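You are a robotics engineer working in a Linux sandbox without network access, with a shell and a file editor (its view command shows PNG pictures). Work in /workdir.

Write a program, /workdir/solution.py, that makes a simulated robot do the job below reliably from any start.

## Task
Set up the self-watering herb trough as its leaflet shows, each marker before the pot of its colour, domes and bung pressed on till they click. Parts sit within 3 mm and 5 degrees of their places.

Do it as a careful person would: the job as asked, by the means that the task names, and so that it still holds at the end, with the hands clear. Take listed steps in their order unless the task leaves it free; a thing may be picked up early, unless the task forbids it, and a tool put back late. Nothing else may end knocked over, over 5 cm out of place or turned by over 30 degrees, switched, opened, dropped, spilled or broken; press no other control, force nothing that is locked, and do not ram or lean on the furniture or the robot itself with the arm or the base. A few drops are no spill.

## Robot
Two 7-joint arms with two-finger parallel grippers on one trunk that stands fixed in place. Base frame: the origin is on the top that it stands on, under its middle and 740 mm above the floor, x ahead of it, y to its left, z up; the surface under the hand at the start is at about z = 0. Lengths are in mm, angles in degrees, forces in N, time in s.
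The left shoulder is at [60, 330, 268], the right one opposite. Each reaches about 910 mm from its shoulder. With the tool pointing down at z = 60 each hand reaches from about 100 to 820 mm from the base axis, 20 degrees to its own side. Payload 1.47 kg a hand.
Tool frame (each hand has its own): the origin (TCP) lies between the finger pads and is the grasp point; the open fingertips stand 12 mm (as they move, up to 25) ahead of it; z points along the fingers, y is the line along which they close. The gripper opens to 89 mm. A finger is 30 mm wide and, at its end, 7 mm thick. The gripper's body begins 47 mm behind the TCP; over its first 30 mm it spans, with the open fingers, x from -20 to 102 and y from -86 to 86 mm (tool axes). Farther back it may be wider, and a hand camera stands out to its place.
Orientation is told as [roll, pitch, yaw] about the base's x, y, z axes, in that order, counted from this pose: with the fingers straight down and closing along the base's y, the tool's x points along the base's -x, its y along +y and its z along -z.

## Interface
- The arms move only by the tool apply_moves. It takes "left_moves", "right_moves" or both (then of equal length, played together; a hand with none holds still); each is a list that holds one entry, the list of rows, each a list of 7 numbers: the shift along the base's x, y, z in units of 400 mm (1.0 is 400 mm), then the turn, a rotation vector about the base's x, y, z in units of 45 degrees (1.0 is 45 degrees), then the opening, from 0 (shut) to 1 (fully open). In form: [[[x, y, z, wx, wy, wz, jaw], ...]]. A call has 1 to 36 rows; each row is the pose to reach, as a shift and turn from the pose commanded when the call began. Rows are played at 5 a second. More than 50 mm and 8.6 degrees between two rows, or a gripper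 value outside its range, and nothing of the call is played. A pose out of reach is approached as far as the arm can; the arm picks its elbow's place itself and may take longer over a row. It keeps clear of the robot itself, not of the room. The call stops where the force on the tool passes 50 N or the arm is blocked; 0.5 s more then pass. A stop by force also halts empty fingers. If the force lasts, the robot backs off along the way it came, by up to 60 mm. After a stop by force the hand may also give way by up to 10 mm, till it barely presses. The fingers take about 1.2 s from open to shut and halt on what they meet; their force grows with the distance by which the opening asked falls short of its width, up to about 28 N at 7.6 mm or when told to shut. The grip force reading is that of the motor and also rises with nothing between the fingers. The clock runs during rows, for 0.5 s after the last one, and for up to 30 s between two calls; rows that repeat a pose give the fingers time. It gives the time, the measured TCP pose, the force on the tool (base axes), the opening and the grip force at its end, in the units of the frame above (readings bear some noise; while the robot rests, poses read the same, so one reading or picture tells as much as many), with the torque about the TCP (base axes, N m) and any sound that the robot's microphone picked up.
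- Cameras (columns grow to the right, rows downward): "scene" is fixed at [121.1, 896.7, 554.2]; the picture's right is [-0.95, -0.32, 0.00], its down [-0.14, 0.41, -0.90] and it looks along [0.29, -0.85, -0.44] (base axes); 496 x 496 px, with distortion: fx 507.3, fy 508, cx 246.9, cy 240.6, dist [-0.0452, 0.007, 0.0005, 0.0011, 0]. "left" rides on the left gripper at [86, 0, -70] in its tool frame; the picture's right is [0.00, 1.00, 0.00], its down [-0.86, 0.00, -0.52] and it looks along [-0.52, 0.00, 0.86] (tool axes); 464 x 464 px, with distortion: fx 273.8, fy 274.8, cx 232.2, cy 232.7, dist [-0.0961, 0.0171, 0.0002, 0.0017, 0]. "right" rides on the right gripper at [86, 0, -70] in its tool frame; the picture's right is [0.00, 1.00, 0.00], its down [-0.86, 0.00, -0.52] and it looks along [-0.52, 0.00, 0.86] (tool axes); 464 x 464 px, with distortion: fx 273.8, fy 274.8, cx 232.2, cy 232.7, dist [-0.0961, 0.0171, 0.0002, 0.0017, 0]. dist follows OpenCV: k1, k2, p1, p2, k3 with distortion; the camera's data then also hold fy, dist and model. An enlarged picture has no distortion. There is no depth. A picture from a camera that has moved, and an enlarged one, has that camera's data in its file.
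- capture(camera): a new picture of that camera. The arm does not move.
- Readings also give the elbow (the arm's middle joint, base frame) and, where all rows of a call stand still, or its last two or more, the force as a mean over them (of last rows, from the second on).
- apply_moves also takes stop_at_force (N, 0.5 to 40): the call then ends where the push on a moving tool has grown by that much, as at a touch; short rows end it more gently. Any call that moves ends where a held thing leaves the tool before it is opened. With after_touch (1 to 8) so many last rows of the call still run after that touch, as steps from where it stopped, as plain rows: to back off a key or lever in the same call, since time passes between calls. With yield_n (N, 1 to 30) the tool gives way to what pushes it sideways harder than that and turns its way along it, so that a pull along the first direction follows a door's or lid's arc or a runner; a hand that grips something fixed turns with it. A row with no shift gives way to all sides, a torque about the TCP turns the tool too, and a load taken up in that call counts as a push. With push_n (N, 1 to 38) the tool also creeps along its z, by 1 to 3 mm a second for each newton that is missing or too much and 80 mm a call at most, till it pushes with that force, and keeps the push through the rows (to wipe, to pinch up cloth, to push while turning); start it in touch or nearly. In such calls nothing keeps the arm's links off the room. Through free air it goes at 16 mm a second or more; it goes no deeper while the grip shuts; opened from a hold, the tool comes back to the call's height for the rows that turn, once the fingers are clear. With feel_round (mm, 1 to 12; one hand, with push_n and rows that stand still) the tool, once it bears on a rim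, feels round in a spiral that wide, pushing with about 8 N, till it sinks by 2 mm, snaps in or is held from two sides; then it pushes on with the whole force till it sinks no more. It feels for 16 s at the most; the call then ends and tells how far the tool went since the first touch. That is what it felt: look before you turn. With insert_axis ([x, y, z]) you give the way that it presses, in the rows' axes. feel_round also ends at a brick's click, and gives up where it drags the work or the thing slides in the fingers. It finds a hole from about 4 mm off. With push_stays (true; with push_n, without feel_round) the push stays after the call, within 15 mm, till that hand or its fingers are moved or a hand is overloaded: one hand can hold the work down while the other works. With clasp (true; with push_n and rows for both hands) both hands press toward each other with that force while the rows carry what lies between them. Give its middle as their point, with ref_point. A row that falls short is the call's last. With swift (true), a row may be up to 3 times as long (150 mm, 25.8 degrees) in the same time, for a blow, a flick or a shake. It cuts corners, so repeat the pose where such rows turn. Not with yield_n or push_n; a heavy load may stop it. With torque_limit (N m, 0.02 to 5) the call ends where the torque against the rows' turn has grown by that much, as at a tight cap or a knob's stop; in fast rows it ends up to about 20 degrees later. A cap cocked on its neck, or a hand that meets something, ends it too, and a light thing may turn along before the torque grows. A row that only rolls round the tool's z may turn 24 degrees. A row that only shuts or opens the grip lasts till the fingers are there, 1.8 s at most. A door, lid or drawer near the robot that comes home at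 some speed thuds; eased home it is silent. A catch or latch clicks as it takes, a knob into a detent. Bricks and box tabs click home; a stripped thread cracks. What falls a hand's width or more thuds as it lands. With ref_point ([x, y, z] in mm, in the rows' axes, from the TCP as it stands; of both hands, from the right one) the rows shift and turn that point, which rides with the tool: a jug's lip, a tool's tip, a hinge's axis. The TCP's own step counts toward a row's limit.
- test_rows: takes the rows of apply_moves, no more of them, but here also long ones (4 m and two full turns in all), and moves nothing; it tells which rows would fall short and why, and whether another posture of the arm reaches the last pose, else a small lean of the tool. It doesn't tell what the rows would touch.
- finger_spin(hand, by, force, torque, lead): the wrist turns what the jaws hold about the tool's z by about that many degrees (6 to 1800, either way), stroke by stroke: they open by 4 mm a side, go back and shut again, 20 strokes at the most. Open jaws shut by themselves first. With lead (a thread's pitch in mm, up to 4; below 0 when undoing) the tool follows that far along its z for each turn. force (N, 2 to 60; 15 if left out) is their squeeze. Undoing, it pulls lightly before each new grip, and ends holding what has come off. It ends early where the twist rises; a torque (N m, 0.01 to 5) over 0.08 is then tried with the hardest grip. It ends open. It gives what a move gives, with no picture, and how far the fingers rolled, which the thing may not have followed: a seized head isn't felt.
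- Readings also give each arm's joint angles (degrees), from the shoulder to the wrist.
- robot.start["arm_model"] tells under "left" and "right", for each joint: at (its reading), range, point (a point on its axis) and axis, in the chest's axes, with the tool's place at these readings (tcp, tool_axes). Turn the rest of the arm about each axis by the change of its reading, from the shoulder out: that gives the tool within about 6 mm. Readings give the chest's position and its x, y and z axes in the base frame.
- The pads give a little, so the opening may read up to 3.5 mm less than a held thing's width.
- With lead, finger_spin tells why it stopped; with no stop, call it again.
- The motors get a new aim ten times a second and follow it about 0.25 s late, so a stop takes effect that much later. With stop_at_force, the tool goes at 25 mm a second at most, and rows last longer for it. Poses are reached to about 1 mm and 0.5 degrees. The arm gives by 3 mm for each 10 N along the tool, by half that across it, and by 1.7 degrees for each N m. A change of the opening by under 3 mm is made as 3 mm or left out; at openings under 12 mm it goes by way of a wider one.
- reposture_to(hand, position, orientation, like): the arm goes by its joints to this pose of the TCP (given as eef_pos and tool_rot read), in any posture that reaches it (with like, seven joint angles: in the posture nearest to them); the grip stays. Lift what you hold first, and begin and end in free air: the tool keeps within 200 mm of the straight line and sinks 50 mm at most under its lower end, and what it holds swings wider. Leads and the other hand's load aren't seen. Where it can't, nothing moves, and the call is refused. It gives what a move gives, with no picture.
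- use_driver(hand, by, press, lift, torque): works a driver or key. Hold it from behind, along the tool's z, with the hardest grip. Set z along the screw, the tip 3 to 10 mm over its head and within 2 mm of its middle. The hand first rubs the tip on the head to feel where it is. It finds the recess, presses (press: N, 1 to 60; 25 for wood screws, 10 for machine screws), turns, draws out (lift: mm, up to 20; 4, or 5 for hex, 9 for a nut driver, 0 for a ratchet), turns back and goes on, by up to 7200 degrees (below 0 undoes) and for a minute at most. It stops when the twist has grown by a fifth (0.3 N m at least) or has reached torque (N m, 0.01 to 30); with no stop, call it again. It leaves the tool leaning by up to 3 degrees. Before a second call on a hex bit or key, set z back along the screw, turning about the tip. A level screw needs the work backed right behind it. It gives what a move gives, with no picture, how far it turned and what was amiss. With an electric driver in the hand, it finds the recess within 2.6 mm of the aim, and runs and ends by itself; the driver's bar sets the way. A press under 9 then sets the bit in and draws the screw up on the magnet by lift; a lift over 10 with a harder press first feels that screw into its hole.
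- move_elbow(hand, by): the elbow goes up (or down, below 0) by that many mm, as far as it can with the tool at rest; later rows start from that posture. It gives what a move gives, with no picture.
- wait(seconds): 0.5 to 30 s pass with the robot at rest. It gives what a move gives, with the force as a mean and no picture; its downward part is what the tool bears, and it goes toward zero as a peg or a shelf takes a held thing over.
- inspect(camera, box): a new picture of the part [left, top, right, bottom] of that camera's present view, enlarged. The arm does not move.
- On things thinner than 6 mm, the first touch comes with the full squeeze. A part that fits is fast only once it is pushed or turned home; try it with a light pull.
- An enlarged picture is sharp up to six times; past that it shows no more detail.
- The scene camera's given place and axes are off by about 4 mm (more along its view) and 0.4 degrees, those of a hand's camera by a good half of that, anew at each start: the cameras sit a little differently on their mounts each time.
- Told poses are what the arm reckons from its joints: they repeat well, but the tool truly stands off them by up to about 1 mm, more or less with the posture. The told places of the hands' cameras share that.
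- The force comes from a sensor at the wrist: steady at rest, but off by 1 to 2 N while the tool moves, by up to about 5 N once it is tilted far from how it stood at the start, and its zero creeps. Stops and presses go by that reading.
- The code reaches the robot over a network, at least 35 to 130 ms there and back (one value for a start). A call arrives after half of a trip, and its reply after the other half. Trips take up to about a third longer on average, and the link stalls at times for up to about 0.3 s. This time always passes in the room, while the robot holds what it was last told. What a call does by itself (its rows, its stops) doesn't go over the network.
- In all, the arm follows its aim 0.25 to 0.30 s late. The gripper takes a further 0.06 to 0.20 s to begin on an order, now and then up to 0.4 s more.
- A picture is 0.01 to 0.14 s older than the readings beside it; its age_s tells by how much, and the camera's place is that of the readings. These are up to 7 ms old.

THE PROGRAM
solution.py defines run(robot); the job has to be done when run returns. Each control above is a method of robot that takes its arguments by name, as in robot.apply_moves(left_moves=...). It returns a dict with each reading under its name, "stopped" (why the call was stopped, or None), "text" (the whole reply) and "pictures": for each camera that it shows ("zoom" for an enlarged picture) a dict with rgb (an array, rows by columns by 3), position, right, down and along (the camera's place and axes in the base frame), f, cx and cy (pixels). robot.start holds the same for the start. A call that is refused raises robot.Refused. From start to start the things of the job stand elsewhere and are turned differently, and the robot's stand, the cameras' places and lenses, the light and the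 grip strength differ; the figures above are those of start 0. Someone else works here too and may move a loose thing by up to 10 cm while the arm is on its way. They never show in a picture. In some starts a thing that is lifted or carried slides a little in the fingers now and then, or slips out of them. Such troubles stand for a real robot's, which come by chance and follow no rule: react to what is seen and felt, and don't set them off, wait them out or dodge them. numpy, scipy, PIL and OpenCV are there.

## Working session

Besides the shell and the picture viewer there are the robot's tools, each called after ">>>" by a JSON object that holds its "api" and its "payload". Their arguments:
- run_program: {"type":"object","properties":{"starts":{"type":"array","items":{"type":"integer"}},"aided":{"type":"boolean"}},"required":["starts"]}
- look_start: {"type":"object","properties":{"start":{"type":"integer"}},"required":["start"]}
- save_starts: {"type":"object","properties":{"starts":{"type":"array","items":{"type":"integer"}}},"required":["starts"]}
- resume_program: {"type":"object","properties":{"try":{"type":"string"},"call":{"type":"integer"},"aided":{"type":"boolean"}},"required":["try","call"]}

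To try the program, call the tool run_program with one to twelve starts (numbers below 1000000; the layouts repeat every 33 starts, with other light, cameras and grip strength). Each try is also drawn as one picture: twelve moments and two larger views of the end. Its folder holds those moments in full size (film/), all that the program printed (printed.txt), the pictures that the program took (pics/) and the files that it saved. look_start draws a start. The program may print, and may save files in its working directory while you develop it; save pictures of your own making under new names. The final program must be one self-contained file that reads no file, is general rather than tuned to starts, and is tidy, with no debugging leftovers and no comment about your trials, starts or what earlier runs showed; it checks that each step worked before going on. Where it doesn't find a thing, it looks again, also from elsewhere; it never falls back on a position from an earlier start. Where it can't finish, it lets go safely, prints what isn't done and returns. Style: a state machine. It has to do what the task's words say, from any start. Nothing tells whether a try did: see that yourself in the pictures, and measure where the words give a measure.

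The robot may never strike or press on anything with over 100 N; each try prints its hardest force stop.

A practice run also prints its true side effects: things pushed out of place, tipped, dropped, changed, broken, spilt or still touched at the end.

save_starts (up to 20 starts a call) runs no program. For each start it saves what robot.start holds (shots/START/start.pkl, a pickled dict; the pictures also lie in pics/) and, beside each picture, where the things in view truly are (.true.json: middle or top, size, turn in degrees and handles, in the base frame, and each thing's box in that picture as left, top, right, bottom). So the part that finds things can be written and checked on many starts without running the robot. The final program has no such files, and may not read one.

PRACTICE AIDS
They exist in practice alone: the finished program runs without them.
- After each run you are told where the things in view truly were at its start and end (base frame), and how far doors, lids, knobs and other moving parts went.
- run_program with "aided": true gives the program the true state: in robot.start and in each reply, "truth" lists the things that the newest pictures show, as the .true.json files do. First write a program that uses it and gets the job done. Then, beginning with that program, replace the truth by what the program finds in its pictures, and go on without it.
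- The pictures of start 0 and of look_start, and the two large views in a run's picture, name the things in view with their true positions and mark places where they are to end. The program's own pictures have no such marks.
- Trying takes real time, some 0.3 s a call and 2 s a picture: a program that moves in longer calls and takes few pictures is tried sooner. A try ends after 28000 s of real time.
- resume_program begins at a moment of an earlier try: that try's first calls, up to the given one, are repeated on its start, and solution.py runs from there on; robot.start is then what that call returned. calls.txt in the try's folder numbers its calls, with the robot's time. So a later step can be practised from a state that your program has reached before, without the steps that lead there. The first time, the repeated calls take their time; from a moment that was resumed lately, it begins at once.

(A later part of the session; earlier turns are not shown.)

```bash
cd /workdir && cat src/30_vision.py src/50_arm.py
```

```text
# ---------------------------------------------------------------- pictures and shape fitting

SWELL = 0.1     # blur and glare make a thing look wider or narrower by about this much


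class View:
    """A picture and the pose of its camera (x right, y down, z along the view)."""

    def __init__(self, picture, camera, screens=()):
        self.picture, self.rgb = picture, picture["rgb"]
        self.camera, self.eye = camera, camera[:3, 3]
        self.focal = np.array([picture["f"], picture.get("fy", picture["f"])])
        self.centre = np.array([picture["cx"], picture["cy"]]) - 0.5
        self.dist = np.array(picture.get("dist", np.zeros(5)), float)
        self.screens = list(screens)
        self.size = np.array(self.rgb.shape[1::-1])
        self.level = (self.rgb / (np.median(self.rgb) + 25)).astype(np.float32)
        self.soft = cv2.GaussianBlur(self.level, (0, 0), 0.8)
        self.cache = {}

    def seen_from(self, camera):
        return View(self.picture, camera)

    def behind(self, screens):
        """The same view with more shapes, given with their poses, that hide what is behind them."""
        return View(self.picture, self.camera, self.screens + screens)

    def project(self, points):
        local = (points - self.eye) @ self.camera[:3, :3]
        depth = np.maximum(local[..., 2], 1e-3)
        u, v = np.clip(local[..., 0] / depth, -3, 3), np.clip(local[..., 1] / depth, -3, 3)
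        if self.dist.any():
            k1, k2, p1, p2, k3 = self.dist
            r2 = u * u + v * v
            g = 1 + r2 * (k1 + r2 * (k2 + r2 * k3))
            u, v = (u * g + 2 * p1 * u * v + p2 * (r2 + 2 * u * u),
                    v * g + p1 * (r2 + 2 * v * v) + 2 * p2 * u * v)
        return np.stack([u, v], -1) * self.focal + self.centre

    def on_level(self, pixels, z):
        """The points at height z that these pixels show."""
        flat = (np.array(pixels, float).reshape(-1, 1, 2) - self.centre) / self.focal
        flat = cv2.undistortPoints(flat, np.eye(3), self.dist)[:, 0]
        rays = np.c_[flat, np.ones(len(flat))] @ self.camera[:3, :3].T
        return self.eye + rays * ((z - self.eye[2]) / np.minimum(rays[:, 2], -1e-3))[:, None]

    def scale(self, points):
        """Pixels to a millimetre."""
        return self.focal[0] / np.maximum((points - self.eye) @ self.camera[:3, 2], 1.0)

    def shows(self, points, margin=3):
        uv = self.project(points)
        seen = ((uv > margin) & (uv < self.size - 1 - margin)).all(-1)
        for shape, T in self.screens:
            back = inv(T)
            seen &= ~shape.hides(apply(back, points), apply(back, self.eye))
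        return seen

    def edge_field(self, blur):
        """Per pixel the edge's doubled direction, of length 1 where the edge is strong."""
        if blur not in self.cache:
            tone = cv2.GaussianBlur(np.log(self.level + 0.17), (0, 0), blur)
            gx, gy = (cv2.Sobel(tone, cv2.CV_32F, *d) * (blur / 8) for d in ((1, 0), (0, 1)))
            xx, xy, yy = (gx * gx).sum(2), (gx * gy).sum(2), (gy * gy).sum(2)
            self.cache[blur] = np.dstack([xx - yy, 2 * xy]) / (xx + yy + 0.035 ** 2)[..., None]
        return self.cache[blur]

    def trace(self, shape, T):
        """The shape's visible edge points (base frame), their pixels and their normals."""
        edges = shape.outline(apply(inv(T), self.eye))
        points, tangents = apply(T, edges[:, :3]), edges[:, 3:] @ T[:3, :3].T
        seen = self.shows(points)
        points, tangents = points[seen], tangents[seen]
        uv = self.project(points)
        along = unit(self.project(points + 0.1 * tangents) - uv)
        return points, uv, np.c_[-along[:, 1], along[:, 0]]


def sample(image, uv):
    """Image values at an (n, m, 2) array of pixels."""
    return cv2.remap(image, uv.astype(np.float32), None, cv2.INTER_LINEAR,
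                     borderMode=cv2.BORDER_REPLICATE)


def agreement(view, shape, T, shifts, slack):
    """For each shift of the shape the mean agreement of its outline with the picture's edges."""
    points, uv, normals = view.trace(shape, T)
    if len(points) < 12:
        return np.zeros(len(shifts)), 0
    keep = np.linspace(0, len(points) - 1, min(len(points), 240)).astype(int)
    points, (nx, ny) = points[keep], normals[keep].T
    blur = float(np.clip(np.round(slack * np.median(view.scale(points)) * 2) / 2, 0.7, 6))
    found = sample(view.edge_field(blur), view.project(points + shifts[:, None]))
    return (found[..., 0] * (nx * nx - ny * ny) + found[..., 1] * (2 * nx * ny)).mean(1), len(uv)


def search(views, shape, starts, reach, step, axes=((1, 0, 0), (0, 1, 0))):
    """The best pose among the starts and their shifts on a grid, short ones first, and its score."""
    counts = np.ceil(np.broadcast_to(reach, len(axes)) / step)
    ticks = [np.arange(-n, n + 1) * step for n in counts]
    shifts = np.array(list(itertools.product(*ticks))) @ np.array(axes, float)
    best, best_score = starts[0], -1.0
    for T in starts:
        scores, counts = zip(*(agreement(v, shape, T, shifts, 0.45 * step) for v in views))
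        total = np.array(counts) @ np.array(scores) / max(sum(counts), 1) - 0.004 * norm(shifts)
        if total.max() > best_score:
            best, best_score = moved(T, shifts[total.argmax()]), total.max()
    return best, best_score


def match(views, shape, T, slack=0.8):
    """How well the shape's outline lies on the pictures' edges, up to 1."""
    return search(views, shape, [T], 0, slack)[1]


def nearest_edges(view, uv, normals, reach):
    """Along each normal the offset (pixels) of the strongest edge near by, and whether one is."""
    t = np.arange(-np.ceil(reach) - 1.5, np.ceil(reach) + 1.6, 0.5)
    strip = sample(view.soft, uv[:, None] + t[:, None] * normals[:, None])
    slope, t = norm(strip[:, 2:] - strip[:, :-2]), t[1:-1]
    peak = (slope[:, 1:-1] >= slope[:, :-2]) & (slope[:, 1:-1] > slope[:, 2:])
    worth = peak * np.sqrt(slope[:, 1:-1]) * np.exp(-0.7 * (t[1:-1] / reach) ** 2)
    rows, k = np.arange(len(uv)), worth.argmax(1) + 1
    a, b, c = slope[rows, k - 1], slope[rows, k], slope[rows, k + 1]
    offset = t[k] + 0.25 * np.clip((a - c) / np.minimum(a - 2 * b + c, -1e-9), -2, 2)
    return offset, peak[rows, k - 1] & (b > 0.018)


def refine(views, shape, start, loose, reaches=(2.0, 1.2, 0.8, 0.6, 0.5), prior=None, axes=None,
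           pivot=(0, 0, 0)):
    """Fits the shape's pose to the pictures' edges.

    loose tells how far the pose may lie from the prior: three shifts of the shape's pivot and three
    turns about it, along the given axes. Returns the pose and the share of the outline found.
    """
    prior = start if prior is None else prior
    axes = np.eye(3) if axes is None else axes
    stiffness = np.diag(1 / np.maximum([*loose, SWELL], 1e-3) ** 2)
    T, share = start, 0.0
    for reach in reaches:
        rows, misses, spans, total = [], [], [], 0
        for view in views:
            points, uv, normals = view.trace(shape, T)
            if len(points) < 6:
                continue
            scale = np.median(view.scale(points))
            span = max(reach * scale, 1.2)
            offset, found = nearest_edges(view, uv, normals, span)
            pull = np.stack([((view.project(points + 0.1 * a) - uv) * normals).sum(1) * 10
                             for a in axes.T], 1)
            lever = np.cross((points - apply(T, pivot)) @ axes, pull) * np.pi / 180
            outward = unit(apply(inv(T), points) * (1, 1, 0)) @ T[:3, :3].T @ axes
            rows.append(np.c_[pull, lever, (outward * pull).sum(1)][found] / scale)
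            misses.append(offset[found] / scale)
            spans.append(np.full(found.sum(), span / scale))
            total += len(points)
        if sum(map(len, misses)) < 8:
            return T, 0.0
        J, miss, span = np.vstack(rows), np.concatenate(misses), np.concatenate(spans)
        away = np.r_[(apply(T, pivot) - apply(prior, pivot)) @ axes, turn_between(prior, T) @ axes, 0]
        step = np.zeros(7)
        for _ in range(5):
            weight = 1 / (1 + ((miss - J @ step) / (0.3 * span)) ** 2)
            weight *= min(1.0, 60 / len(miss)) / (0.2 * span) ** 2
            step = np.linalg.solve((J.T * weight) @ J + stiffness,
                                   (J.T * weight) @ miss - stiffness @ away)
        T = moved(T, axes @ step[:3], axes @ step[3:6], pivot)
        share = (np.abs(miss - J @ step) < 0.6 * span).sum() / total
    return T, share


# ---------------------------------------------------------------- arms

JAW = 88.8
DOWN = np.diag([1.0, -1.0, -1.0])
MOUNT = pose((85.6, 0, -69.8), rotvec((0, -31.12, 0)) @ rotvec((0, 0, 90)))
UPPER_ARM, FOREARM, WRIST_OUT, WRIST_BACK = 297.7, 351.2, 76.0, 247.0


def fingertip(opening):
    """How far the fingertips stand ahead of the TCP."""
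    return np.sqrt(55 ** 2 - (opening / 2 - 8) ** 2) - 29.5


def finger_boxes(opening):
    """Fingers and their links, in the tool's frame."""
    h, tip = opening / 2, fingertip(opening)
    sides = [(15, h, h + 8, tip - 11, tip), (15, h, h + 13, tip - 44, tip - 11),
             (19, h, h + 22, tip - 50, tip - 38), (19, h, h + 32, tip - 62, tip - 49),
             (20, 0, h + 42, -100, tip - 62)]
    return [((-x, min(s * a, s * b), low), (x, max(s * a, s * b), high))
            for x, a, b, low, high in sides for s in (-1, 1)]


def finger_edges():
    """The edges of the open fingers that the hand's camera sees."""
    edges = []
    for s in (-1, 1):
        h = s * JAW / 2
        edges += [line((-12, h, 11.65), (11, h, 11.7), 0.7),
                  line((-14.4, h, 8), (-14.4, h, -14), 0.7),
                  line((14.1, h + s * 2.8, 12.8), (14.1, h + s * 6, 12.8), 0.3),
                  line((15.1, h + s * 7.7, 8), (15.1, h + s * 7.7, -2), 0.7),
                  line((10.1, h + s * 12.35, -3), (10.1, h + s * 12.45, -16), 0.7)]
    return Blocky(edges)


def facing_of(tool):
    """The side of the hand that its camera is on."""
    return heading(tool[:3, 1]) + 90


def ramp(value, easy, hard):
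    """0 on the easy side, 1 at the hard limit, and prohibitive past it."""
    t = np.maximum((value - easy) / (hard - easy), 0)
    return np.where(t > 1, 100 * t, t * t)


def between(a, b, step):
    """Poses along the straight way from a to b."""
    shift, turn = b[:3, 3] - a[:3, 3], turn_between(a, b)
    n = int(max(1, np.ceil(norm(shift) / step), np.ceil(norm(turn) / 7.5)))
    return [moved(a, shift * k / n, turn * k / n) for k in range(1, n + 1)]


class Link:
    """The robot and its latest readings."""

    def __init__(self, robot):
        self.robot, self.last, self.clicks = robot, robot.start, 0

    def call(self, control, **arguments):
        self.last = getattr(self.robot, control)(**arguments)
        self.clicks += bool(re.search(r"heard:.*(snap|click)", self.last["text"]))
        return self.last


class Arm:
    def __init__(self, link, name):
        start = link.robot.start
        self.link, self.name, self.side = link, name, 1 if name == "left" else -1
        self.shoulder, self.far_shoulder = (
            start["chest position"] + start["arm_model"][n]["point"][0] @ np.array(start["chest axes"])
            for n in (name, "right" if name == "left" else "left"))
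        self.lens = View(start["pictures"][name], MOUNT)
        self.mount, self.jaw, self.asked = MOUNT, JAW, self.tool

    def read(self, what):
        return np.array(self.link.last[f"{self.name}_{what}"], float)

    @property
    def tool(self):
        turn = Rotation.from_euler("xyz", self.read("tool_rot"), degrees=True).as_matrix()
        return pose(self.read("eef_pos"), turn @ np.diag([-1.0, 1.0, -1.0]))

    @property
    def leaning(self):
        """Whether the elbow has strayed to one side."""
        return abs(self.read("joint angles")[2]) > 35

    # reach

    def posture(self, T):
        """Joint angles with the elbow up, and the wrist's distance from the shoulder."""
        axis = T[:3, 2]
        flange = T[:3, 3] - WRIST_BACK * axis - self.shoulder
        forearm = unit(flange * (1, 1, 0))
        for _ in range(4):
            out = unit(forearm - (forearm @ axis) * axis)
            wrist = flange - WRIST_OUT * out
            span = norm(wrist)
            d = np.clip(span, 130, UPPER_ARM + FOREARM - 1)
            lift = np.arccos((UPPER_ARM ** 2 + d * d - FOREARM ** 2) / (2 * UPPER_ARM * d))
            fold = np.arccos((UPPER_ARM ** 2 + FOREARM ** 2 - d * d) / (2 * UPPER_ARM * FOREARM))
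            q2 = 79.8 - np.degrees(lift + np.arcsin(wrist[2] / span))
            q4 = 202.9 - np.degrees(fold)
            slope = np.radians(q2 + q4)
            forearm = np.sin(slope) * unit(wrist * (1, 1, 0)) + np.cos(slope) * UP
        swing = np.degrees(np.arctan2(out @ T[:3, 1], out @ T[:3, 0]))
        q6 = np.degrees(np.arccos(np.clip(forearm @ axis, -1, 1)))
        return np.array([-self.side * heading(wrist), q2, 0, q4, 0, q6, self.side * swing]), span

    def strain(self, T):
        """How near the pose takes the arm to the ends of its joints, or to the other arm."""
        joints, span = self.posture(T)
        apart = norm((apply(T, (0, 0, -130)) - self.far_shoulder)[:2])
        return float(2 * ramp(span, 175, 105) + 2 * ramp(span, 590, 645) + 3 * ramp(apart, 250, 160)
                     + 2 * ramp(abs(joints[6]), 120, 170) + ramp(joints[5], 25, 10))

    def polar(self, T):
        """Radius, bearing, and the camera's side counted from outward."""
        arm = T[:2, 3] - self.shoulder[:2]
        joint = self.side * self.posture(T)[0][6]
        return np.array([norm(arm), heading(arm), joint + wrap(facing_of(T) - heading(arm) - joint)])

    def at(self, radius, bearing, swing, z, tilt=DOWN):
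        spot = self.shoulder + rotvec((0, 0, bearing))[:, 0] * radius
        return pose((*spot[:2], z), rotvec((0, 0, bearing + swing)) @ tilt)

    def lookout(self, radius, bearing, z):
        return self.at(radius, self.side * bearing, 0, z)

    def arc(self, start, end, height, pull, count):
        """Poses round the shoulder, none below that height, drawn in by pull half way."""
        a, b = (np.r_[self.polar(T), max(T[2, 3], height)] for T in (start, end))
        tilts = [pose(rot=rotvec((0, 0, -facing_of(T))) @ T[:3, :3]) for T in (start, end)]
        lean, way = turn_between(*tilts), []
        for t in np.linspace(0, 1, count):
            radius, bearing, swing, z = a + t * (b - a)
            radius = max(radius - pull * np.sin(np.pi * t), min(a[0], b[0], 300))
            way.append(self.at(radius, bearing, swing, z, rotvec(lean * t) @ tilts[0][:3, :3]))
        return way

    def route(self, start, end, height, pull):
        """Up, over and down, in steps that the robot takes as rows."""
        way = self.arc(start, end, height, pull, 41)
        kept = [start, way[0]]
        for T, after in zip(way[1:], way[2:]):
            if len(between(kept[-1], after, 45)) > 1:
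                kept.append(T)
        kept += [way[-1], end]
        return [T for p, q in zip(kept, kept[1:]) for T in between(p, q, 45)]

    # moves

    def row(self, T):
        return [*((T[:3, 3] - self.asked[:3, 3]) / 400).tolist(),
                *(turn_between(self.asked, T) / 45).tolist(), self.jaw / JAW]

    def reaches(self, stops, height):
        """Asks the robot whether the arm gets to these poses in turn, going over at that height."""
        way = []
        for start, end in zip([self.asked, *stops], stops):
            way += [*self.arc(start, end, height, 0, 6), end]
        rows = np.array([self.row(T) for T in way])
        for before, turn in zip(rows[:, 3:6], rows[1:, 3:6]):
            turn[:] = min(turn, turn - 360 / 45 * unit(turn), key=lambda way_round: norm(way_round - before))
        reply = self.link.robot.test_rows(**{f"{self.name}_moves": [rows.tolist()]})
        return "fall short" not in reply["text"]

    def play(self, poses, settle=2, **options):
        """Goes through the poses; returns why it didn't get to the last one, or None."""
        poses = list(poses) + [poses[-1]] * settle
        while poses:
            rows = []
            while poses and len(rows) < 36 and norm(turn_between(self.asked, poses[0])) < 165:
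                T = poses.pop(0)
                rows.append(self.row(T))
            reply = self.link.call("apply_moves", **{f"{self.name}_moves": [rows]}, **options)
            miss, twist = self.tool[:3, 3] - T[:3, 3], turn_between(T, self.tool)
            self.asked = moved(T, 0.25 * miss, 0.25 * twist)
            if reply["stopped"] or norm(miss) > 2 or norm(twist) > 1.5:
                self.asked = self.tool
            if reply["stopped"] or norm(miss) > 8 or norm(twist) > 5:
                return reply["stopped"] or "fell short"
        return None

    def move(self, T, step=40.0, **options):
        return self.play(between(self.asked, T, step), **options)

    def grip(self, opening):
        self.jaw = float(np.clip(opening, 0, JAW))
        self.play([self.asked])
        return float(self.read("opening"))

    def reposture(self, T):
        """Goes by the joints to the pose, elbow up."""
        turn = Rotation.from_matrix(T[:3, :3] @ np.diag([-1.0, 1.0, -1.0]))
        try:
            self.link.call("reposture_to", hand=self.name, position=T[:3, 3].tolist(),
                           orientation=turn.as_euler("xyz", degrees=True).tolist(),
                           like=self.posture(T)[0].tolist())
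        except self.link.robot.Refused:
            return False
        self.asked = moved(T, *((self.tool[:3, 3] - T[:3, 3]) / 4, turn_between(T, self.tool) / 4))
        return True

    # pictures

    def look(self, points=None):
        """The whole view of the hand's camera, or the part of it round the points enlarged."""
        tool, robot = self.tool, self.link.robot
        screens = [(Blocky([np.zeros((0, 6))], finger_boxes(self.read("opening") - 2)), tool)]
        if points is None:
            return View(robot.capture(camera=self.name)["pictures"][self.name], tool @ self.mount, screens)
        uv = self.lens.project(apply(MOUNT @ inv(tool @ self.mount), points))
        uv, full = np.clip(uv, 0, self.lens.size), self.lens.size.min()
        if np.ptp(uv, axis=0).max() > 0.9 * full:
            return self.look()
        half = np.clip(np.ptp(uv, axis=0).max() / 2, full / 12, full / 2)
        middle = np.clip((uv.min(0) + uv.max(0)) / 2, half, self.lens.size - half)
        box = np.r_[middle - half, middle + half].round().astype(int).tolist()
        return View(robot.inspect(camera=self.name, box=box)["pictures"]["zoom"], tool @ self.mount, screens)

    def calibrate(self):
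        """Finds where the camera sits from its view of the open fingers."""
        shape, tool = finger_edges(), self.tool
        views = [self.look(apply(tool, box_points((-22, y - 16, -24), (22, y + 16, 20), 50)))
                 for y in (-50, 50)]
        views = [view.seen_from(MOUNT) for view in views]
        starts = [pose(MOUNT[:3, 2] * along) for along in range(-9, 10)]
        T, _ = search(views, shape, starts, 4, 0.5, MOUNT[:3, :2].T)
        T, share = refine(views, shape, T, (3, 3, 3, 0.15, 0.15, 0.15), (1, 0.7, 0.5, 0.3))
        if share > 0.7:
            self.mount = inv(T) @ MOUNT
        return share > 0.7
```

```bash
cd /workdir && cat src/60_plan.py src/70_find.py src/75_fit.py
```

```text
# ---------------------------------------------------------------- room and grasps
# An obstacle is an upright prism: (pose, (half length, half width, corner radius, height)).

def hand_points(opening):
    """Points all over the hand, its camera and the wrist."""
    boxes = finger_boxes(opening)
    points = [box_points(low, high, 8 if high[2] > -10 else 14) for low, high in boxes]
    points += [box_points((64, -20, -95), (102, 20, -47), 14),
               box_points((-42, -64, -150), (64, 64, -80), 26),
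               box_points((-36, -36, -290), (36, 36, -170), 40)]
    return np.vstack(points)


def part_points(kind):
    a, b, _, height = kind.size
    return box_points((-a, -b, 0), (a, b, height), 30)


def fixed_prisms(part):
    """What stays on the table: the leaflet, as a flight of steps, and the blocks that parts stand in."""
    if part.kind is LEAFLET:
        return [(part.pose @ standing(0, 8.5 * k), (210, 97 - 8.5 * k, 0, 33.2 * (k + 1)))
                for k in range(8)]
    if part.kind in IN_BLOCKS:
        return [(part.pose, (42, 20, 0, 17) if part.kind is MARKER else (30, 30, 30, 17))]
    return []


def post(xy, radius, height):
    return standing(*xy), (radius, radius, radius, height)


def prisms_of(part):
    T = part.pose
    if part.kind is TROUGH:
        return ([(T, (154, 61, 5, LEDGE + PLATE))]
                + [(T @ standing(0, y), (154, 4.1, 0, RIM)) for y in (-56.9, 56.9)]
                + [(T @ standing(x, 0), (4.1, 61, 0, RIM)) for x in (-149.9, 149.9)])
    if part.kind is POT:
        return [(T, (30, 30, 30, 53)), (T, (23, 23, 23, 76))]
    return [(T, part.kind.size)]


class Room:
    def __init__(self, prisms):
        self.middle = np.array([T[:2, 3] for T, _ in prisms])[:, None]
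        self.axes = np.array([rotvec((0, 0, yaw_of(T)))[:2, :2] for T, _ in prisms])
        sizes = np.array([size for _, size in prisms], float)
        self.core, self.corner = (sizes[:, :2] - sizes[:, 2:3])[:, None], sizes[:, 2:3]
        self.top = sizes[:, 3:] + np.array([[T[2, 3]] for T, _ in prisms])

    def crowding(self, points, easy, hard):
        """How hard the points are pressed for room."""
        beside = norm(np.maximum(np.abs((points[:, :2] - self.middle) @ self.axes) - self.core, 0))
        beside, above = beside - self.corner, points[:, 2] - self.top
        free = np.hypot(np.maximum(beside, 0), np.maximum(above, 0)).min(1)
        return float(ramp(free, easy, hard).sum())


def best_route(arm, room, end, points):
    """The lowest and most direct way to the pose that keeps the points (tool frame) clear."""
    start, routes = arm.asked, []
    low = min(start[2, 3], end[2, 3])
    for extra, rise, pull in sorted((rise + pull, rise, pull) for rise in range(0, 320, 35)
                                    for pull in (0, 80, 180)):
        way = arm.route(start, end, low + rise, pull)
        level = [T for T in way if T[2, 3] > low + rise - 1]
        cost = max(room.crowding(apply(T, points), 30, 1) + 0.3 * arm.strain(T) for T in level)
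        routes.append((cost + extra / 800, way))
        if min(cost for cost, _ in routes) <= extra / 800 + 0.02:
            break
    return min(routes, key=lambda route: route[0])[1]


def tips_at(point, facing, lean, opening):
    """The tool's pose with its fingertips at the point; facing is the side that the camera is on."""
    turn = rotvec((0, 0, facing)) @ rotvec((0, lean, 0)) @ DOWN
    return pose(point - turn[:, 2] * fingertip(opening), turn)


@dataclass(eq=False)
class Plan:
    cost: float
    arm: Arm
    part: Part
    grasp: np.ndarray  # the tool's pose in the part's frame
    width: float       # between the pads
    lean: float
    seat: np.ndarray   # where the part goes, and how it is turned there

    @property
    def way(self):
        return self.arm, self.width, self.lean

    @property
    def edge_on(self):
        """Whether the hand's camera sees no more than the edge of the part that it holds."""
        return self.width < 5


def grips_on(kind):
    """Ways to hold a part: width, place of the fingertips, sides for the camera, and a cost."""
    if kind is MARKER:
        return [(kind.width, kind.hold, (0, 180), 0), (46, (0, 0, 29), (90, 270), 12)]
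    return [(kind.width, kind.hold, range(0, 360, 15), 0)]


def plans_for(rooms, part, base, seat):
    """For each arm, grip and lean the best way to bring the part to a seat in the base's frame."""
    kind, plans = part.kind, []
    leans = (0, 10, 20, -12) + ((-6, 15, 25, 30, -18, -25) if kind is MARKER else ())

    def cost(arm, T, points, rise):
        radius, _, swing = arm.polar(T)
        strain = max(arm.strain(T), arm.strain(raised(T, rise))) + radius / 1500 + abs(swing) / 2000
        return strain + (rooms[arm].crowding(apply(T, points), 14, 0.3) if strain < 50 else 0)

    for width, hold, facings, price in grips_on(kind):
        taking, leaving = hand_points(width + 16), hand_points(max(width + 8, 13))
        for arm, lean in itertools.product(rooms, leans):
            tips = np.array(hold) + UP * 12 * abs(np.sin(np.radians(lean)))
            grasps = {f: tips_at(tips, f, lean, width) for f in facings}
            take = {f: cost(arm, part.pose @ G, taking, 70) for f, G in grasps.items()}
            leave = {f: cost(arm, base @ seat @ G, leaving, kind.travel + 60) for f, G in grasps.items()}
            total, a, b = min((take[a] + leave[b], a, b) for a in facings for b in facings
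                              if (b - a) % (kind.period or 15) == 0)
            plans.append(Plan(total + price + (lean / 20) ** 2, arm, part, grasps[a], width, lean,
                              seat @ standing(0, 0, 0, b - a)))
    return plans


def viewpoint(point, facing, height):
    """The tool's pose with its camera that far above the point and a little to one side."""
    side = rotvec((0, 0, facing))
    return pose(point + side @ (0.36 * height - MOUNT[0, 3], 0, height + MOUNT[2, 3]), side @ DOWN)


def plan_press(rooms, top, at_hand):
    """Chooses the arm and the pose in which its shut fingertips rest on the point."""
    points, options = hand_points(0), []
    for arm, lean, facing in itertools.product(rooms, (0, 10, -10), range(0, 360, 15)):
        T = tips_at(top, facing, lean, 0)
        cost = (max(arm.strain(T), arm.strain(raised(T, 50))) + abs(lean) / 4 + (arm is not at_hand)
                + rooms[arm].crowding(apply(T, points), 14, 0.3) + abs(arm.polar(T)[2]) / 500)
        options.append((cost, arm, T))
    return min(options, key=lambda option: option[0])[1:]


# ---------------------------------------------------------------- finding things on the table

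TABLE = ((-60, -820), (760, 820))
TONE_AXES = np.array([[1 / 3, 1 / 3, 1 / 3], [1, -1, 0], [0.5, 0.5, -1]], np.float32)

# Log colours against the table's wood (lightness, red over green, yellow over blue), and spreads.
TONES = {
    "wood": ((0.0, 0.0, 0.0), (0.7, 0.07, 0.11)),
    "trough": ((-0.05, -0.26, -0.48), (0.6, 0.11, 0.13)),
    "deck": ((0.1, -0.17, -0.37), (0.5, 0.07, 0.09)),
    "leaflet": ((0.25, -0.12, -0.23), (0.5, 0.07, 0.10)),
    "wick": ((0.58, -0.16, -0.33), (0.35, 0.12, 0.15)),
    "float": ((-0.35, 0.8, 0.3), (0.6, 0.45, 0.35)),
    "bung": ((-0.8, -0.16, -0.35), (0.35, 0.11, 0.15)),
    "dome": ((-0.15, -0.56, -0.19), (0.45, 0.25, 0.16)),
    "basil": ((-0.3, 0.42, 0.42), (0.6, 0.27, 0.30)),
    "mint": ((-0.3, -0.75, -0.55), (0.6, 0.45, 0.28)),
    "thyme": ((-0.15, 0.03, 0.75), (0.6, 0.14, 0.50)),
}


def circle(radius, z):
    return ring(0, 0, z, radius, 4)[:, :3]


def border(length, width, z):
    return frame(0, 0, z, length, width, 0, 8)[:, :3]


def stripe(xs, z):
    return [on_leaflet(x, z) for x in xs]


# Points of each kind that show its colour, and points round it that don't.
PATTERNS = {
    "trough": (border(298, 112, RIM), border(330, 144, RIM)),
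    "deck": (border(274, 88, PLATE), border(310, 124, PLATE)),
    "leaflet": (sum((stripe(range(-195, 196, 15), z) for z in (20, 70, 120)), []),
                stripe(range(-195, 196, 30), -20)
                + sum((stripe((-255, -240, -225, 225, 240, 255), z) for z in (20, 70, 120)), [])),
    "wick": (circle(2.5, 70), circle(17, 70)),
    "float": (np.vstack([circle(2, 87), circle(2, 70), circle(2, 47)]), circle(17, 87)),
    "bung": (circle(9, 20), circle(24, 20)),
    "dome": (circle(3, 58), circle(17, 58)),
    "pot": (circle(27.5, 47), np.vstack([circle(12, 47), circle(44, 47)])),
    "marker": (line((-21, 0, 47), (21, 0, 47))[:, :3], border(72, 44, 47)),
}


class Chart:
    """The colours that several views show on level planes over the table."""

    def __init__(self, views, feet):
        self.views, self.planes = views, {}
        self.tones = [self.tones_of(view) for view in views]
        self.clear = [self.clear_of(view) for view in views]
        self.table = self.table_top(feet)

    @staticmethod
    def tones_of(view):
        tones = np.log(view.rgb.astype(np.float32) + 5) @ TONE_AXES.T
        spots = box_points((60, -620, 0), (600, 620, 0), 12)
        seen = sample(tones, view.project(spots[view.shows(spots)])[None])[0]
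        warmth = seen[:, 1] + seen[:, 2]
        wood = np.abs(warmth - np.percentile(warmth, 75)) < 0.07
        return tones - np.median(seen[wood], 0)

    @staticmethod
    def clear_of(view):
        """Where the hand doesn't hide the table."""
        pixels = np.dstack(np.meshgrid(*(np.arange(1.5, n, 4) for n in view.size)))
        clear = view.shows(view.on_level(pixels, 0), 1).reshape(pixels.shape[:2])
        clear = cv2.erode(clear.astype(np.float32), np.ones((3, 3)), borderValue=0)
        return cv2.resize(clear, tuple(view.size.tolist()))

    def table_top(self, feet):
        """A mask of the table: all within the largest stretch of wood but the robot's feet."""
        wood = cv2.erode((self.evidence("wood", 0, 6) > 0.4).astype(np.uint8), np.ones((2, 2)))
        outlines, _ = cv2.findContours(wood, cv2.RETR_EXTERNAL, cv2.CHAIN_APPROX_SIMPLE)
        top = np.zeros(wood.shape, np.float32)
        cv2.fillConvexPoly(top, cv2.convexHull(max(outlines, key=cv2.contourArea)), 1)
        for foot in feet:
            cv2.circle(top, ((foot - TABLE[0]) / 6).round().astype(int)[::-1].tolist(), 17, 0, -1)
        return top

    def plane(self, z, cell):
        """For each view the tones of the plane's cells, and how much they count."""
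        if (z, cell) not in self.planes:
            x, y = np.meshgrid(*(np.arange(a, b, cell) for a, b in zip(*TABLE)), indexing="ij")
            points, layers = np.dstack([x, y, np.full(x.shape, z)]), []
            for view, tones, clear in zip(self.views, self.tones, self.clear):
                uv = view.project(points)
                steep = unit(view.eye - points)[..., 2]
                inside = ((uv > 0) & (uv < view.size - 1)).all(-1)
                weight = sample(clear, uv) * inside * np.maximum(steep - 0.55, 0)
                layers.append((sample(tones, uv).astype(np.float16), weight.astype(np.float16)))
            self.planes[z, cell] = layers
        return self.planes[z, cell]

    def evidence(self, tone, z, cell):
        middle, spread = np.array(TONES[tone], np.float32)
        total, count = np.float32(0), np.float32(0.06)
        for tones, weight in self.plane(z, cell):
            off = (((tones - middle) / spread) ** 2).sum(-1)
            total, count = total + weight / (1 + off ** 3), count + weight.astype(np.float32)
        return total / count

    def candidates(self, kind, tone):
        """The poses in which the kind's pattern matches best, with their scores."""
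        inside, outside = (np.array(points, float) for points in PATTERNS[kind.name])
        points = np.vstack([inside, outside])
        weights = np.r_[np.full(len(inside), 1 / len(inside)), np.full(len(outside), -1 / len(outside))]
        cell, turn = (6, 3) if kind.size[0] > 100 else (3, 12)
        half = int(norm(points[:, :2]).max() / cell) + 1
        levels = {z: self.evidence(tone, z, cell) for z in set(points[:, 2])}
        table = cv2.resize(self.table, levels[points[0, 2]].shape[::-1])
        yaws, scores = np.arange(0, kind.period or 1, turn), []
        for yaw in yaws:
            i, j = (apply(standing(0, 0, 0, yaw), points)[:, :2].T / cell).round().astype(int) + half
            score = 0
            for z, evidence in levels.items():
                kernel = np.zeros((2 * half + 1,) * 2, np.float32)
                np.add.at(kernel, (i, j), weights * (points[:, 2] == z))
                score = score + cv2.filter2D(evidence * table, -1, kernel, borderType=cv2.BORDER_CONSTANT)
            scores.append(score)
        best, which = np.max(scores, 0), np.argmax(scores, 0)
        peaks = np.argwhere((best >= cv2.dilate(best, np.ones((11, 11)))) & (best > 0.1))
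        peaks = sorted(map(tuple, peaks), key=lambda peak: -best[peak])
        foot = IN_HOLDER if kind in IN_BLOCKS else 0
        return [(standing(*(TABLE[0] + cell * np.array(p)), foot, yaws[which[p]]), best[p]) for p in peaks]

    def confirm(self, kind, T):
        """Fits the kind's outline near the pose; returns the pose and how well the edges agree."""
        body = apply(T, part_points(kind))
        worth = [v.shows(body).mean() * (unit(v.eye - T[:3, 3])[2] - 0.5) for v in self.views]
        views = [self.views[k] for k in np.argsort(worth)[::-1][:4] if worth[k] > 0.4 * max(worth)]
        if not views:
            return T, 0.0
        turns = (0, 180) if kind is DECK else (0,)
        turns = [t + d for t in turns for d in ((-2, 0, 2) if kind.period else (0,))]
        big = kind.size[0] > 100
        T, _ = search(views, kind.shape, [moved(T, turn=(0, 0, t)) for t in turns],
                      15 if big else 4, 3 if big else 2)
        T, _ = refine(views, kind.shape, T, (4, 4, 0, 0, 0, 4 if kind.period else 0), (4, 3, 2))
        return T, match(views, kind.shape, T, 2)

    def find(self, kind, herb, count, taken, ghosts=()):
        """Up to count things of the kind, clear of those already found and of earlier mistakes."""
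        ranked = []
        free = ((T, colour) for T, colour in self.candidates(kind, herb or kind.name)
                if not any(overlap(Part(kind, T), other) for other in taken)
                and (kind is not LEAFLET or T[:2, 1] @ unit(T[:2, 3]) > 0.5))
        for T, colour in itertools.islice(free, 3 * count + 3):
            T, edges = self.confirm(kind, T)
            note("candidate", kind, herb, T, colour, edges)
            if edges > 0.15 and colour * edges > 0.07 and all(gap(T, G) > 5 for G in ghosts):
                ranked.append((colour * edges, Part(kind, T, herb)))
        found = []
        for _, part in sorted(ranked, key=lambda entry: -entry[0]):
            if not any(overlap(part, other) for other in found):
                found.append(part)
        return found[:count]


def overlap(a, b):
    """Whether the middle of one thing lies on the other."""
    return any((np.abs(apply(inv(p.pose), q.pose[:3, 3])[:2]) < np.array(p.kind.size[:2]) + 8).all()
               for p, q in ((a, b), (b, a)))


# ---------------------------------------------------------------- how a part sits in its seat

def fit_deck(views, level):
    """The deck's pose, where an end or a side of it may lie on the trough's rim."""
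    axes, rise = level[:3, :3], UP * (RIM - LEDGE) / 2
    starts = [level] + [moved(level, rise, axes @ turn)
                        for turn in ((0, 2.6, 0), (0, -2.6, 0), (7, 0, 0), (-7, 0, 0))]
    T, _ = search(views, DECK.shape, starts, 6, 1)
    return refine(views, DECK.shape, T, (3, 3, 2, 1, 1, 3))[0]


def fit_lean(views, home):
    """The pose of a marker that stands in its slot and may lean."""
    axes = home[:3, :3]
    starts = [moved(home, turn=axes[:, 0] * lean, pivot=ROCKER) for lean in np.arange(-9, 9.1, 0.75)]
    T, _ = search(views, MARKER.shape, starts, 1.5, 0.75, [axes[:, 0]])
    return refine(views, MARKER.shape, T, (0.7, 0.1, 0.15, 4, 0.5, 1.5), (0.8, 0.6, 0.5), axes=axes,
                  pivot=ROCKER)[0]
```

```bash
cd /workdir && sed -n 1,280p src/80_job.py
```

```text
# ---------------------------------------------------------------- the job

# Radius, bearing (outward) and height round the arm's own shoulder.
PARK, TUCK = (400, 45, 400), (380, 115, 400)
LOOKOUTS = ([PARK, (460, 10, 400), (460, -35, 400), (290, -45, 400), (290, 25, 400)],
            [(300, 75, 360), (520, 35, 380), (400, -10, 360), (400, -55, 360), (260, -10, 340)])
SEARCH_ORDER = (TROUGH, DECK, LEAFLET, POT, DOME, FLOAT, BUNG, MARKER, WICK)
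TRIES, AIMS, SURVEYS, REVIEWS = 7, 4, 16, 4
ROCKER, UPRIGHT = (0, 0, 6), 2.8    # a marker rocks about this point in its slot; the lean it may have


def around(kind, T, margin):
    a, b, _, height = kind.size
    return apply(T, box_points((-a - margin, -b - margin, 0), (a + margin, b + margin, height), 400))


class Job:
    """A state machine: each state is a method that returns the next one."""

    def __init__(self, robot):
        self.link = Link(robot)
        self.arms = [Arm(self.link, "left"), Arm(self.link, "right")]
        self.steps, self.loose, self.fixtures, self.ghosts = leaflet_steps(), [], [], []
        self.trough = self.step = self.plan = self.part = self.arm = None
        self.held = self.gripped = None     # the part's pose in the tool's frame: seen, and as taken
        self.surveys = self.reviews = self.aims = self.clicks = 0

    # what is known

    @property
    def deck(self):
        return self.steps[0].part

    def seated(self):
        return [step.part for step in self.steps if step.part]

    def beneath(self, step):
        """The step whose part this one's part goes over."""
        lower = {DOME: POT, POT: WICK}.get(step.kind)
        return next((s for s in self.steps if s.kind is lower and gap(s.seat, step.seat) < 1), None)

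    def base(self):
        return (self.deck or self.trough).pose

    def target(self):
        return self.base() @ self.plan.seat

    def place_deck(self, T):
        """The trough and all that is in it go with the deck."""
        self.trough.pose = T @ inv(self.steps[0].seat)
        for step in self.steps:
            if step.part:
                step.part.pose = T if step.kind is DECK else T @ step.seat

    def level_trough(self):
        self.place_deck(standing(*self.trough.pose[:2, 3], LEDGE, yaw_of(self.trough.pose)))

    def feet(self):
        return np.array([arm.shoulder[:2] for arm in self.arms] + [(0, 0)])

    def room(self, arm, but=None):
        prisms = [post(arm.shoulder[:2], 62, 330), post(arm.far_shoulder[:2], 85, 700),
                  post((0, 0), 47, 70), post((0, 0), 30, 700), *self.fixtures]
        parts = [p for p in (self.trough, *self.loose, *self.seated()[1:]) if p not in (None, but)]
        return Room(prisms + [prism for p in parts for prism in prisms_of(p)])

    def rooms(self, but):
        return {arm: self.room(arm, but) for arm in self.arms}

    def holding(self):
        width = self.plan.width
        return max(width - 5, width / 2) < self.arm.read("opening") < width + 3

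    # planning

    def plans(self, step):
        plans = [plan for p in self.loose if (p.kind, p.herb) == (step.kind, step.herb)
                 for plan in plans_for(self.rooms(p), p, self.base(), step.seat)]
        return sorted(plans, key=lambda plan: plan.cost + 3 * step.failed.count(plan.way))

    def feasible(self, plan):
        take, leave = plan.part.pose @ plan.grasp, self.base() @ plan.seat @ plan.grasp
        self.make_way(plan.arm, take, leave)
        if plan.arm.leaning:
            self.park(plan.arm)
        return plan.arm.reaches([take, leave], leave[2, 3] + plan.part.kind.travel + 60)

    # getting about

    def travel(self, arm, T):
        points = hand_points(arm.jaw)
        if arm is self.arm and self.held is not None:
            points = np.vstack([points, apply(self.held, part_points(self.part.kind))])
        return arm.play(best_route(arm, self.room(arm), T, points))

    def park(self, arm, places=(PARK, TUCK)):
        if arm.leaning or all(norm((arm.tool - arm.lookout(*p))[:3, 3]) > 20 for p in places):
            self.travel(arm, arm.lookout(*places[0]))
            if arm is not self.arm or self.held is None:
                arm.reposture(arm.lookout(*places[0]))

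    def make_way(self, arm, *poses):
        """Parks the other arm, farther back if one of the poses lies near its shoulder."""
        near = any(norm(T[:2, 3] - arm.far_shoulder[:2]) < 300 for T in poses)
        self.park(self.arms[arm is self.arms[0]], (TUCK,) if near else (PARK, TUCK))

    def bring(self, arm, T):
        """Moves the hand to the pose; tells whether it got there."""
        self.make_way(arm, T)
        return not self.travel(arm, T) or not self.travel(arm, T)

    def lower(self, T, travel, proud):
        """Sinks the held part till it bears, feeling for the way in; tells whether it is home."""
        arm = self.arm

        def height():
            return (arm.tool @ self.held - T)[2, 3]

        seat = T @ inv(self.held)
        above = raised(seat, travel + 6)
        arm.play(between(arm.asked, above, 5) + between(above, raised(seat, -5), 2.5), stop_at_force=11)
        note("in", (arm.tool @ self.held - T)[:3, 3])
        if self.holding() and height() > proud:
            arm.play([arm.asked], push_n=10, feel_round=3, insert_axis=[0, 0, -1])
            if 2 < height() < travel - 3:
                arm.move(raised(arm.asked, -height() - 4), 2.5, stop_at_force=11)
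            note("in", (arm.tool @ self.held - T)[:3, 3])
        if self.holding() and -4 < height() < proud and gap(arm.tool @ self.held, T) < 5:
            return True
        arm.move(raised(arm.asked, travel + 10 - height()), 8)
        return False

    def let_go(self):
        self.held = None
        self.arm.grip(max(self.plan.width + 8, 13))
        self.arm.move(raised(self.arm.asked, 65), 20)

    # seeing

    def screens(self, arm, part=None):
        """What may hide the part from that arm's camera."""
        screens = []
        if part:
            others = [p for p in [self.trough, *self.loose, *self.seated()] if p is not part]
            screens = [(p.kind.shape, p.pose) for p in others if gap(p.pose, part.pose) < 220]
        if part in self.loose and part.kind in IN_BLOCKS:
            screens.append((HOLDER, part.pose))
        if arm is self.arm and self.held is not None and part is not self.part:
            screens.append((self.part.kind.shape, arm.tool @ self.held))
        return screens

    def fit(self, view, part, reach, pivot=(0, 0, 0)):
        """Measures a part that stands about where it is thought to; None if it isn't there."""
        kind, views = part.kind, [view.behind(self.screens(self.arm, part))]
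        turns = np.array([0, -1, 1, -2, 2]) * reach / 5 if kind.period else (0,)
        starts = [moved(part.pose, turn=(0, 0, t), pivot=pivot) for t in turns]
        T, _ = search(views, kind.shape, starts, reach, max(1.0, reach / 12))
        tilt = 1.0 if kind in IN_BLOCKS else 0.2
        T, share = refine(views, kind.shape, T, (3, 3, 0.8, 4 if kind is MARKER else tilt, tilt,
                                                 3 if kind.period else 0),
                          prior=part.pose, axes=part.pose[:3, :3], pivot=pivot)
        score = match(views, kind.shape, T)
        note("sight", kind, views, T, part.pose, score, share)
        return T if share > 0.45 and score > 0.35 else None

    def gone(self, view, part):
        """Whether the view shows the part's place without the part."""
        view = view.behind(self.screens(self.arm, part))
        if len(view.trace(part.kind.shape, part.pose)[0]) < 30:
            return False
        score = search([view], part.kind.shape, [part.pose], 2, 1)[1]
        note("there", part.kind, score)
        return score < 0.3

    def sight(self, part):
        """Looks at a part, more widely if it isn't where it was."""
        for reach in (6, 20):
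            T = self.fit(self.arm.look(around(part.kind, part.pose, reach + 2)), part, reach)
            if T is not None:
                part.pose = T
                return True
        return False

    def sight_trough(self):
        """Measures the trough from above, with the hand turned as for the deck."""
        arm, facing = self.arm, yaw_of(self.target() @ self.plan.grasp)
        arm.jaw = 0
        self.level_trough()
        self.bring(arm, viewpoint(apply(self.trough.pose, (0, 0, RIM)), facing, 290))
        found = self.sight(self.trough)
        self.level_trough()
        return found

    def sight_seat(self, view, seat, reach):
        """Measures the deck round the seat."""
        self.level_trough()
        T = self.fit(view, self.deck, reach, (*seat[:2, 3], PLATE))
        if T is not None:
            self.place_deck(T)
        return T is not None

    def sight_held(self, view):
        """Measures how the part sits in the fingers, where it may have slid."""
        kind, tool = self.part.kind, self.arm.tool
        if self.plan.edge_on:
            return self.holding()
        views, shape = [view.behind(self.screens(self.arm, self.part))], kind.shape
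        prior, axes = tool @ self.gripped, tool[:3, :3]
        pads = apply(inv(self.gripped), (0, 0, fingertip(self.plan.width) - 8))
        twist, across = 1.0 if kind.period else 0, np.cross(axes[:, 1], UP)
        T, _ = search(views, shape, [prior], 2.25, 0.75, [across])
        T, share = refine(views, shape, T, (1.0, 0.4, 0.5, 0.5, 1.2, twist), prior=prior, axes=axes,
                          pivot=pads)
        score = match(views, shape, T)
        starts = [moved(prior, -6 * UP, axes[:, 1] * t, pads) for t in range(-12, 13, 3)]
        slid, _ = search(views, shape, starts, (5, 10), 1.25, [across, UP])
        slid, slid_share = refine(views, shape, slid, (2.5, 0.4, 4, 0.5, 4, twist), axes=axes, pivot=pads)
        slid_score = match(views, shape, slid)
        note("slid", kind, views, slid, prior, slid_score, slid_share)
        if slid_score > score + 0.07:
            T, share, score = slid, slid_share, slid_score
        note("held", kind, views, T, prior, score, share)
        if share < 0.4 or score < 0.3:
            return False
        self.held = inv(tool) @ T
        if T is slid:
            self.gripped = self.held
        return True

    def look_at_held(self):
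        return self.arm.look(around(self.part.kind, self.arm.tool @ self.held, 12))

    def look_at_seat(self, seat, *more):
        if self.deck is None:
            return self.arm.look()
        spot = self.deck.pose @ standing(*seat[:2, 3], PLATE)
        return self.arm.look(np.vstack([apply(spot, box_points((-42, -42, 0), (42, 42, 0), 90)), *more]))

    def examine(self, part, seat):
        """Measures a part in its seat. True if it sits well, False if not, None if it isn't there."""
        kind = part.kind
        view = self.look_at_seat(seat, around(kind, self.base() @ seat, 8))
        if kind is not DECK:
            self.sight_seat(view, seat, 2)
        home = part.pose = self.base() @ seat
        T = self.fit(view, part, 6)
        if T is None:
            return None
        if kind is DECK:
            T = fit_deck([view], T)
        off = apply(inv(home), apply(T, kind.hold)) - kind.hold
        if kind is MARKER:
            T = fit_lean([view.behind(self.screens(self.arm, part))], home)
        note("off", off, tilt_of(inv(home) @ T), kind, T)
        part.pose = T
        return (norm(off[:2]) < 4 and off[2] < kind.proud
                and tilt_of(inv(home) @ T) < (1.2 if kind is DECK else UPRIGHT))

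    def visit(self, step):
        """Examines the part of a finished step from where it shows best, then from elsewhere."""
        part, options = step.part, []
        top = apply(part.pose, (0, 0, part.kind.size[3]))
        points = apply(part.pose, part_points(part.kind))
        for arm, facing in itertools.product(self.arms, range(0, 360, 20)):
            T = viewpoint(top, facing, 210)
            eye, hidden = (T @ MOUNT)[:3, 3], np.zeros(len(points), bool)
            for shape, S in self.screens(arm, part):
                hidden |= shape.hides(apply(inv(S), points), apply(inv(S), eye))
            cost = (arm.strain(T) + 4 * hidden.mean() + (arm is not self.arm)
                    + abs(arm.polar(T)[2] - arm.polar(arm.tool)[2]) / 300
                    + 2 * (part.kind is MARKER) * abs(T[:3, 0] @ part.pose[:3, 0]))
            options.append((cost, facing, arm, T))
        options.sort(key=lambda option: option[0])
        others = [option for option in options if abs(wrap(option[1] - options[0][1])) > 50]
        for _, _, self.arm, T in (options[0], others[0]):
            self.bring(self.arm, T)
            sits = self.examine(part, step.seat)
            if sits:
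                break
        return sits
```

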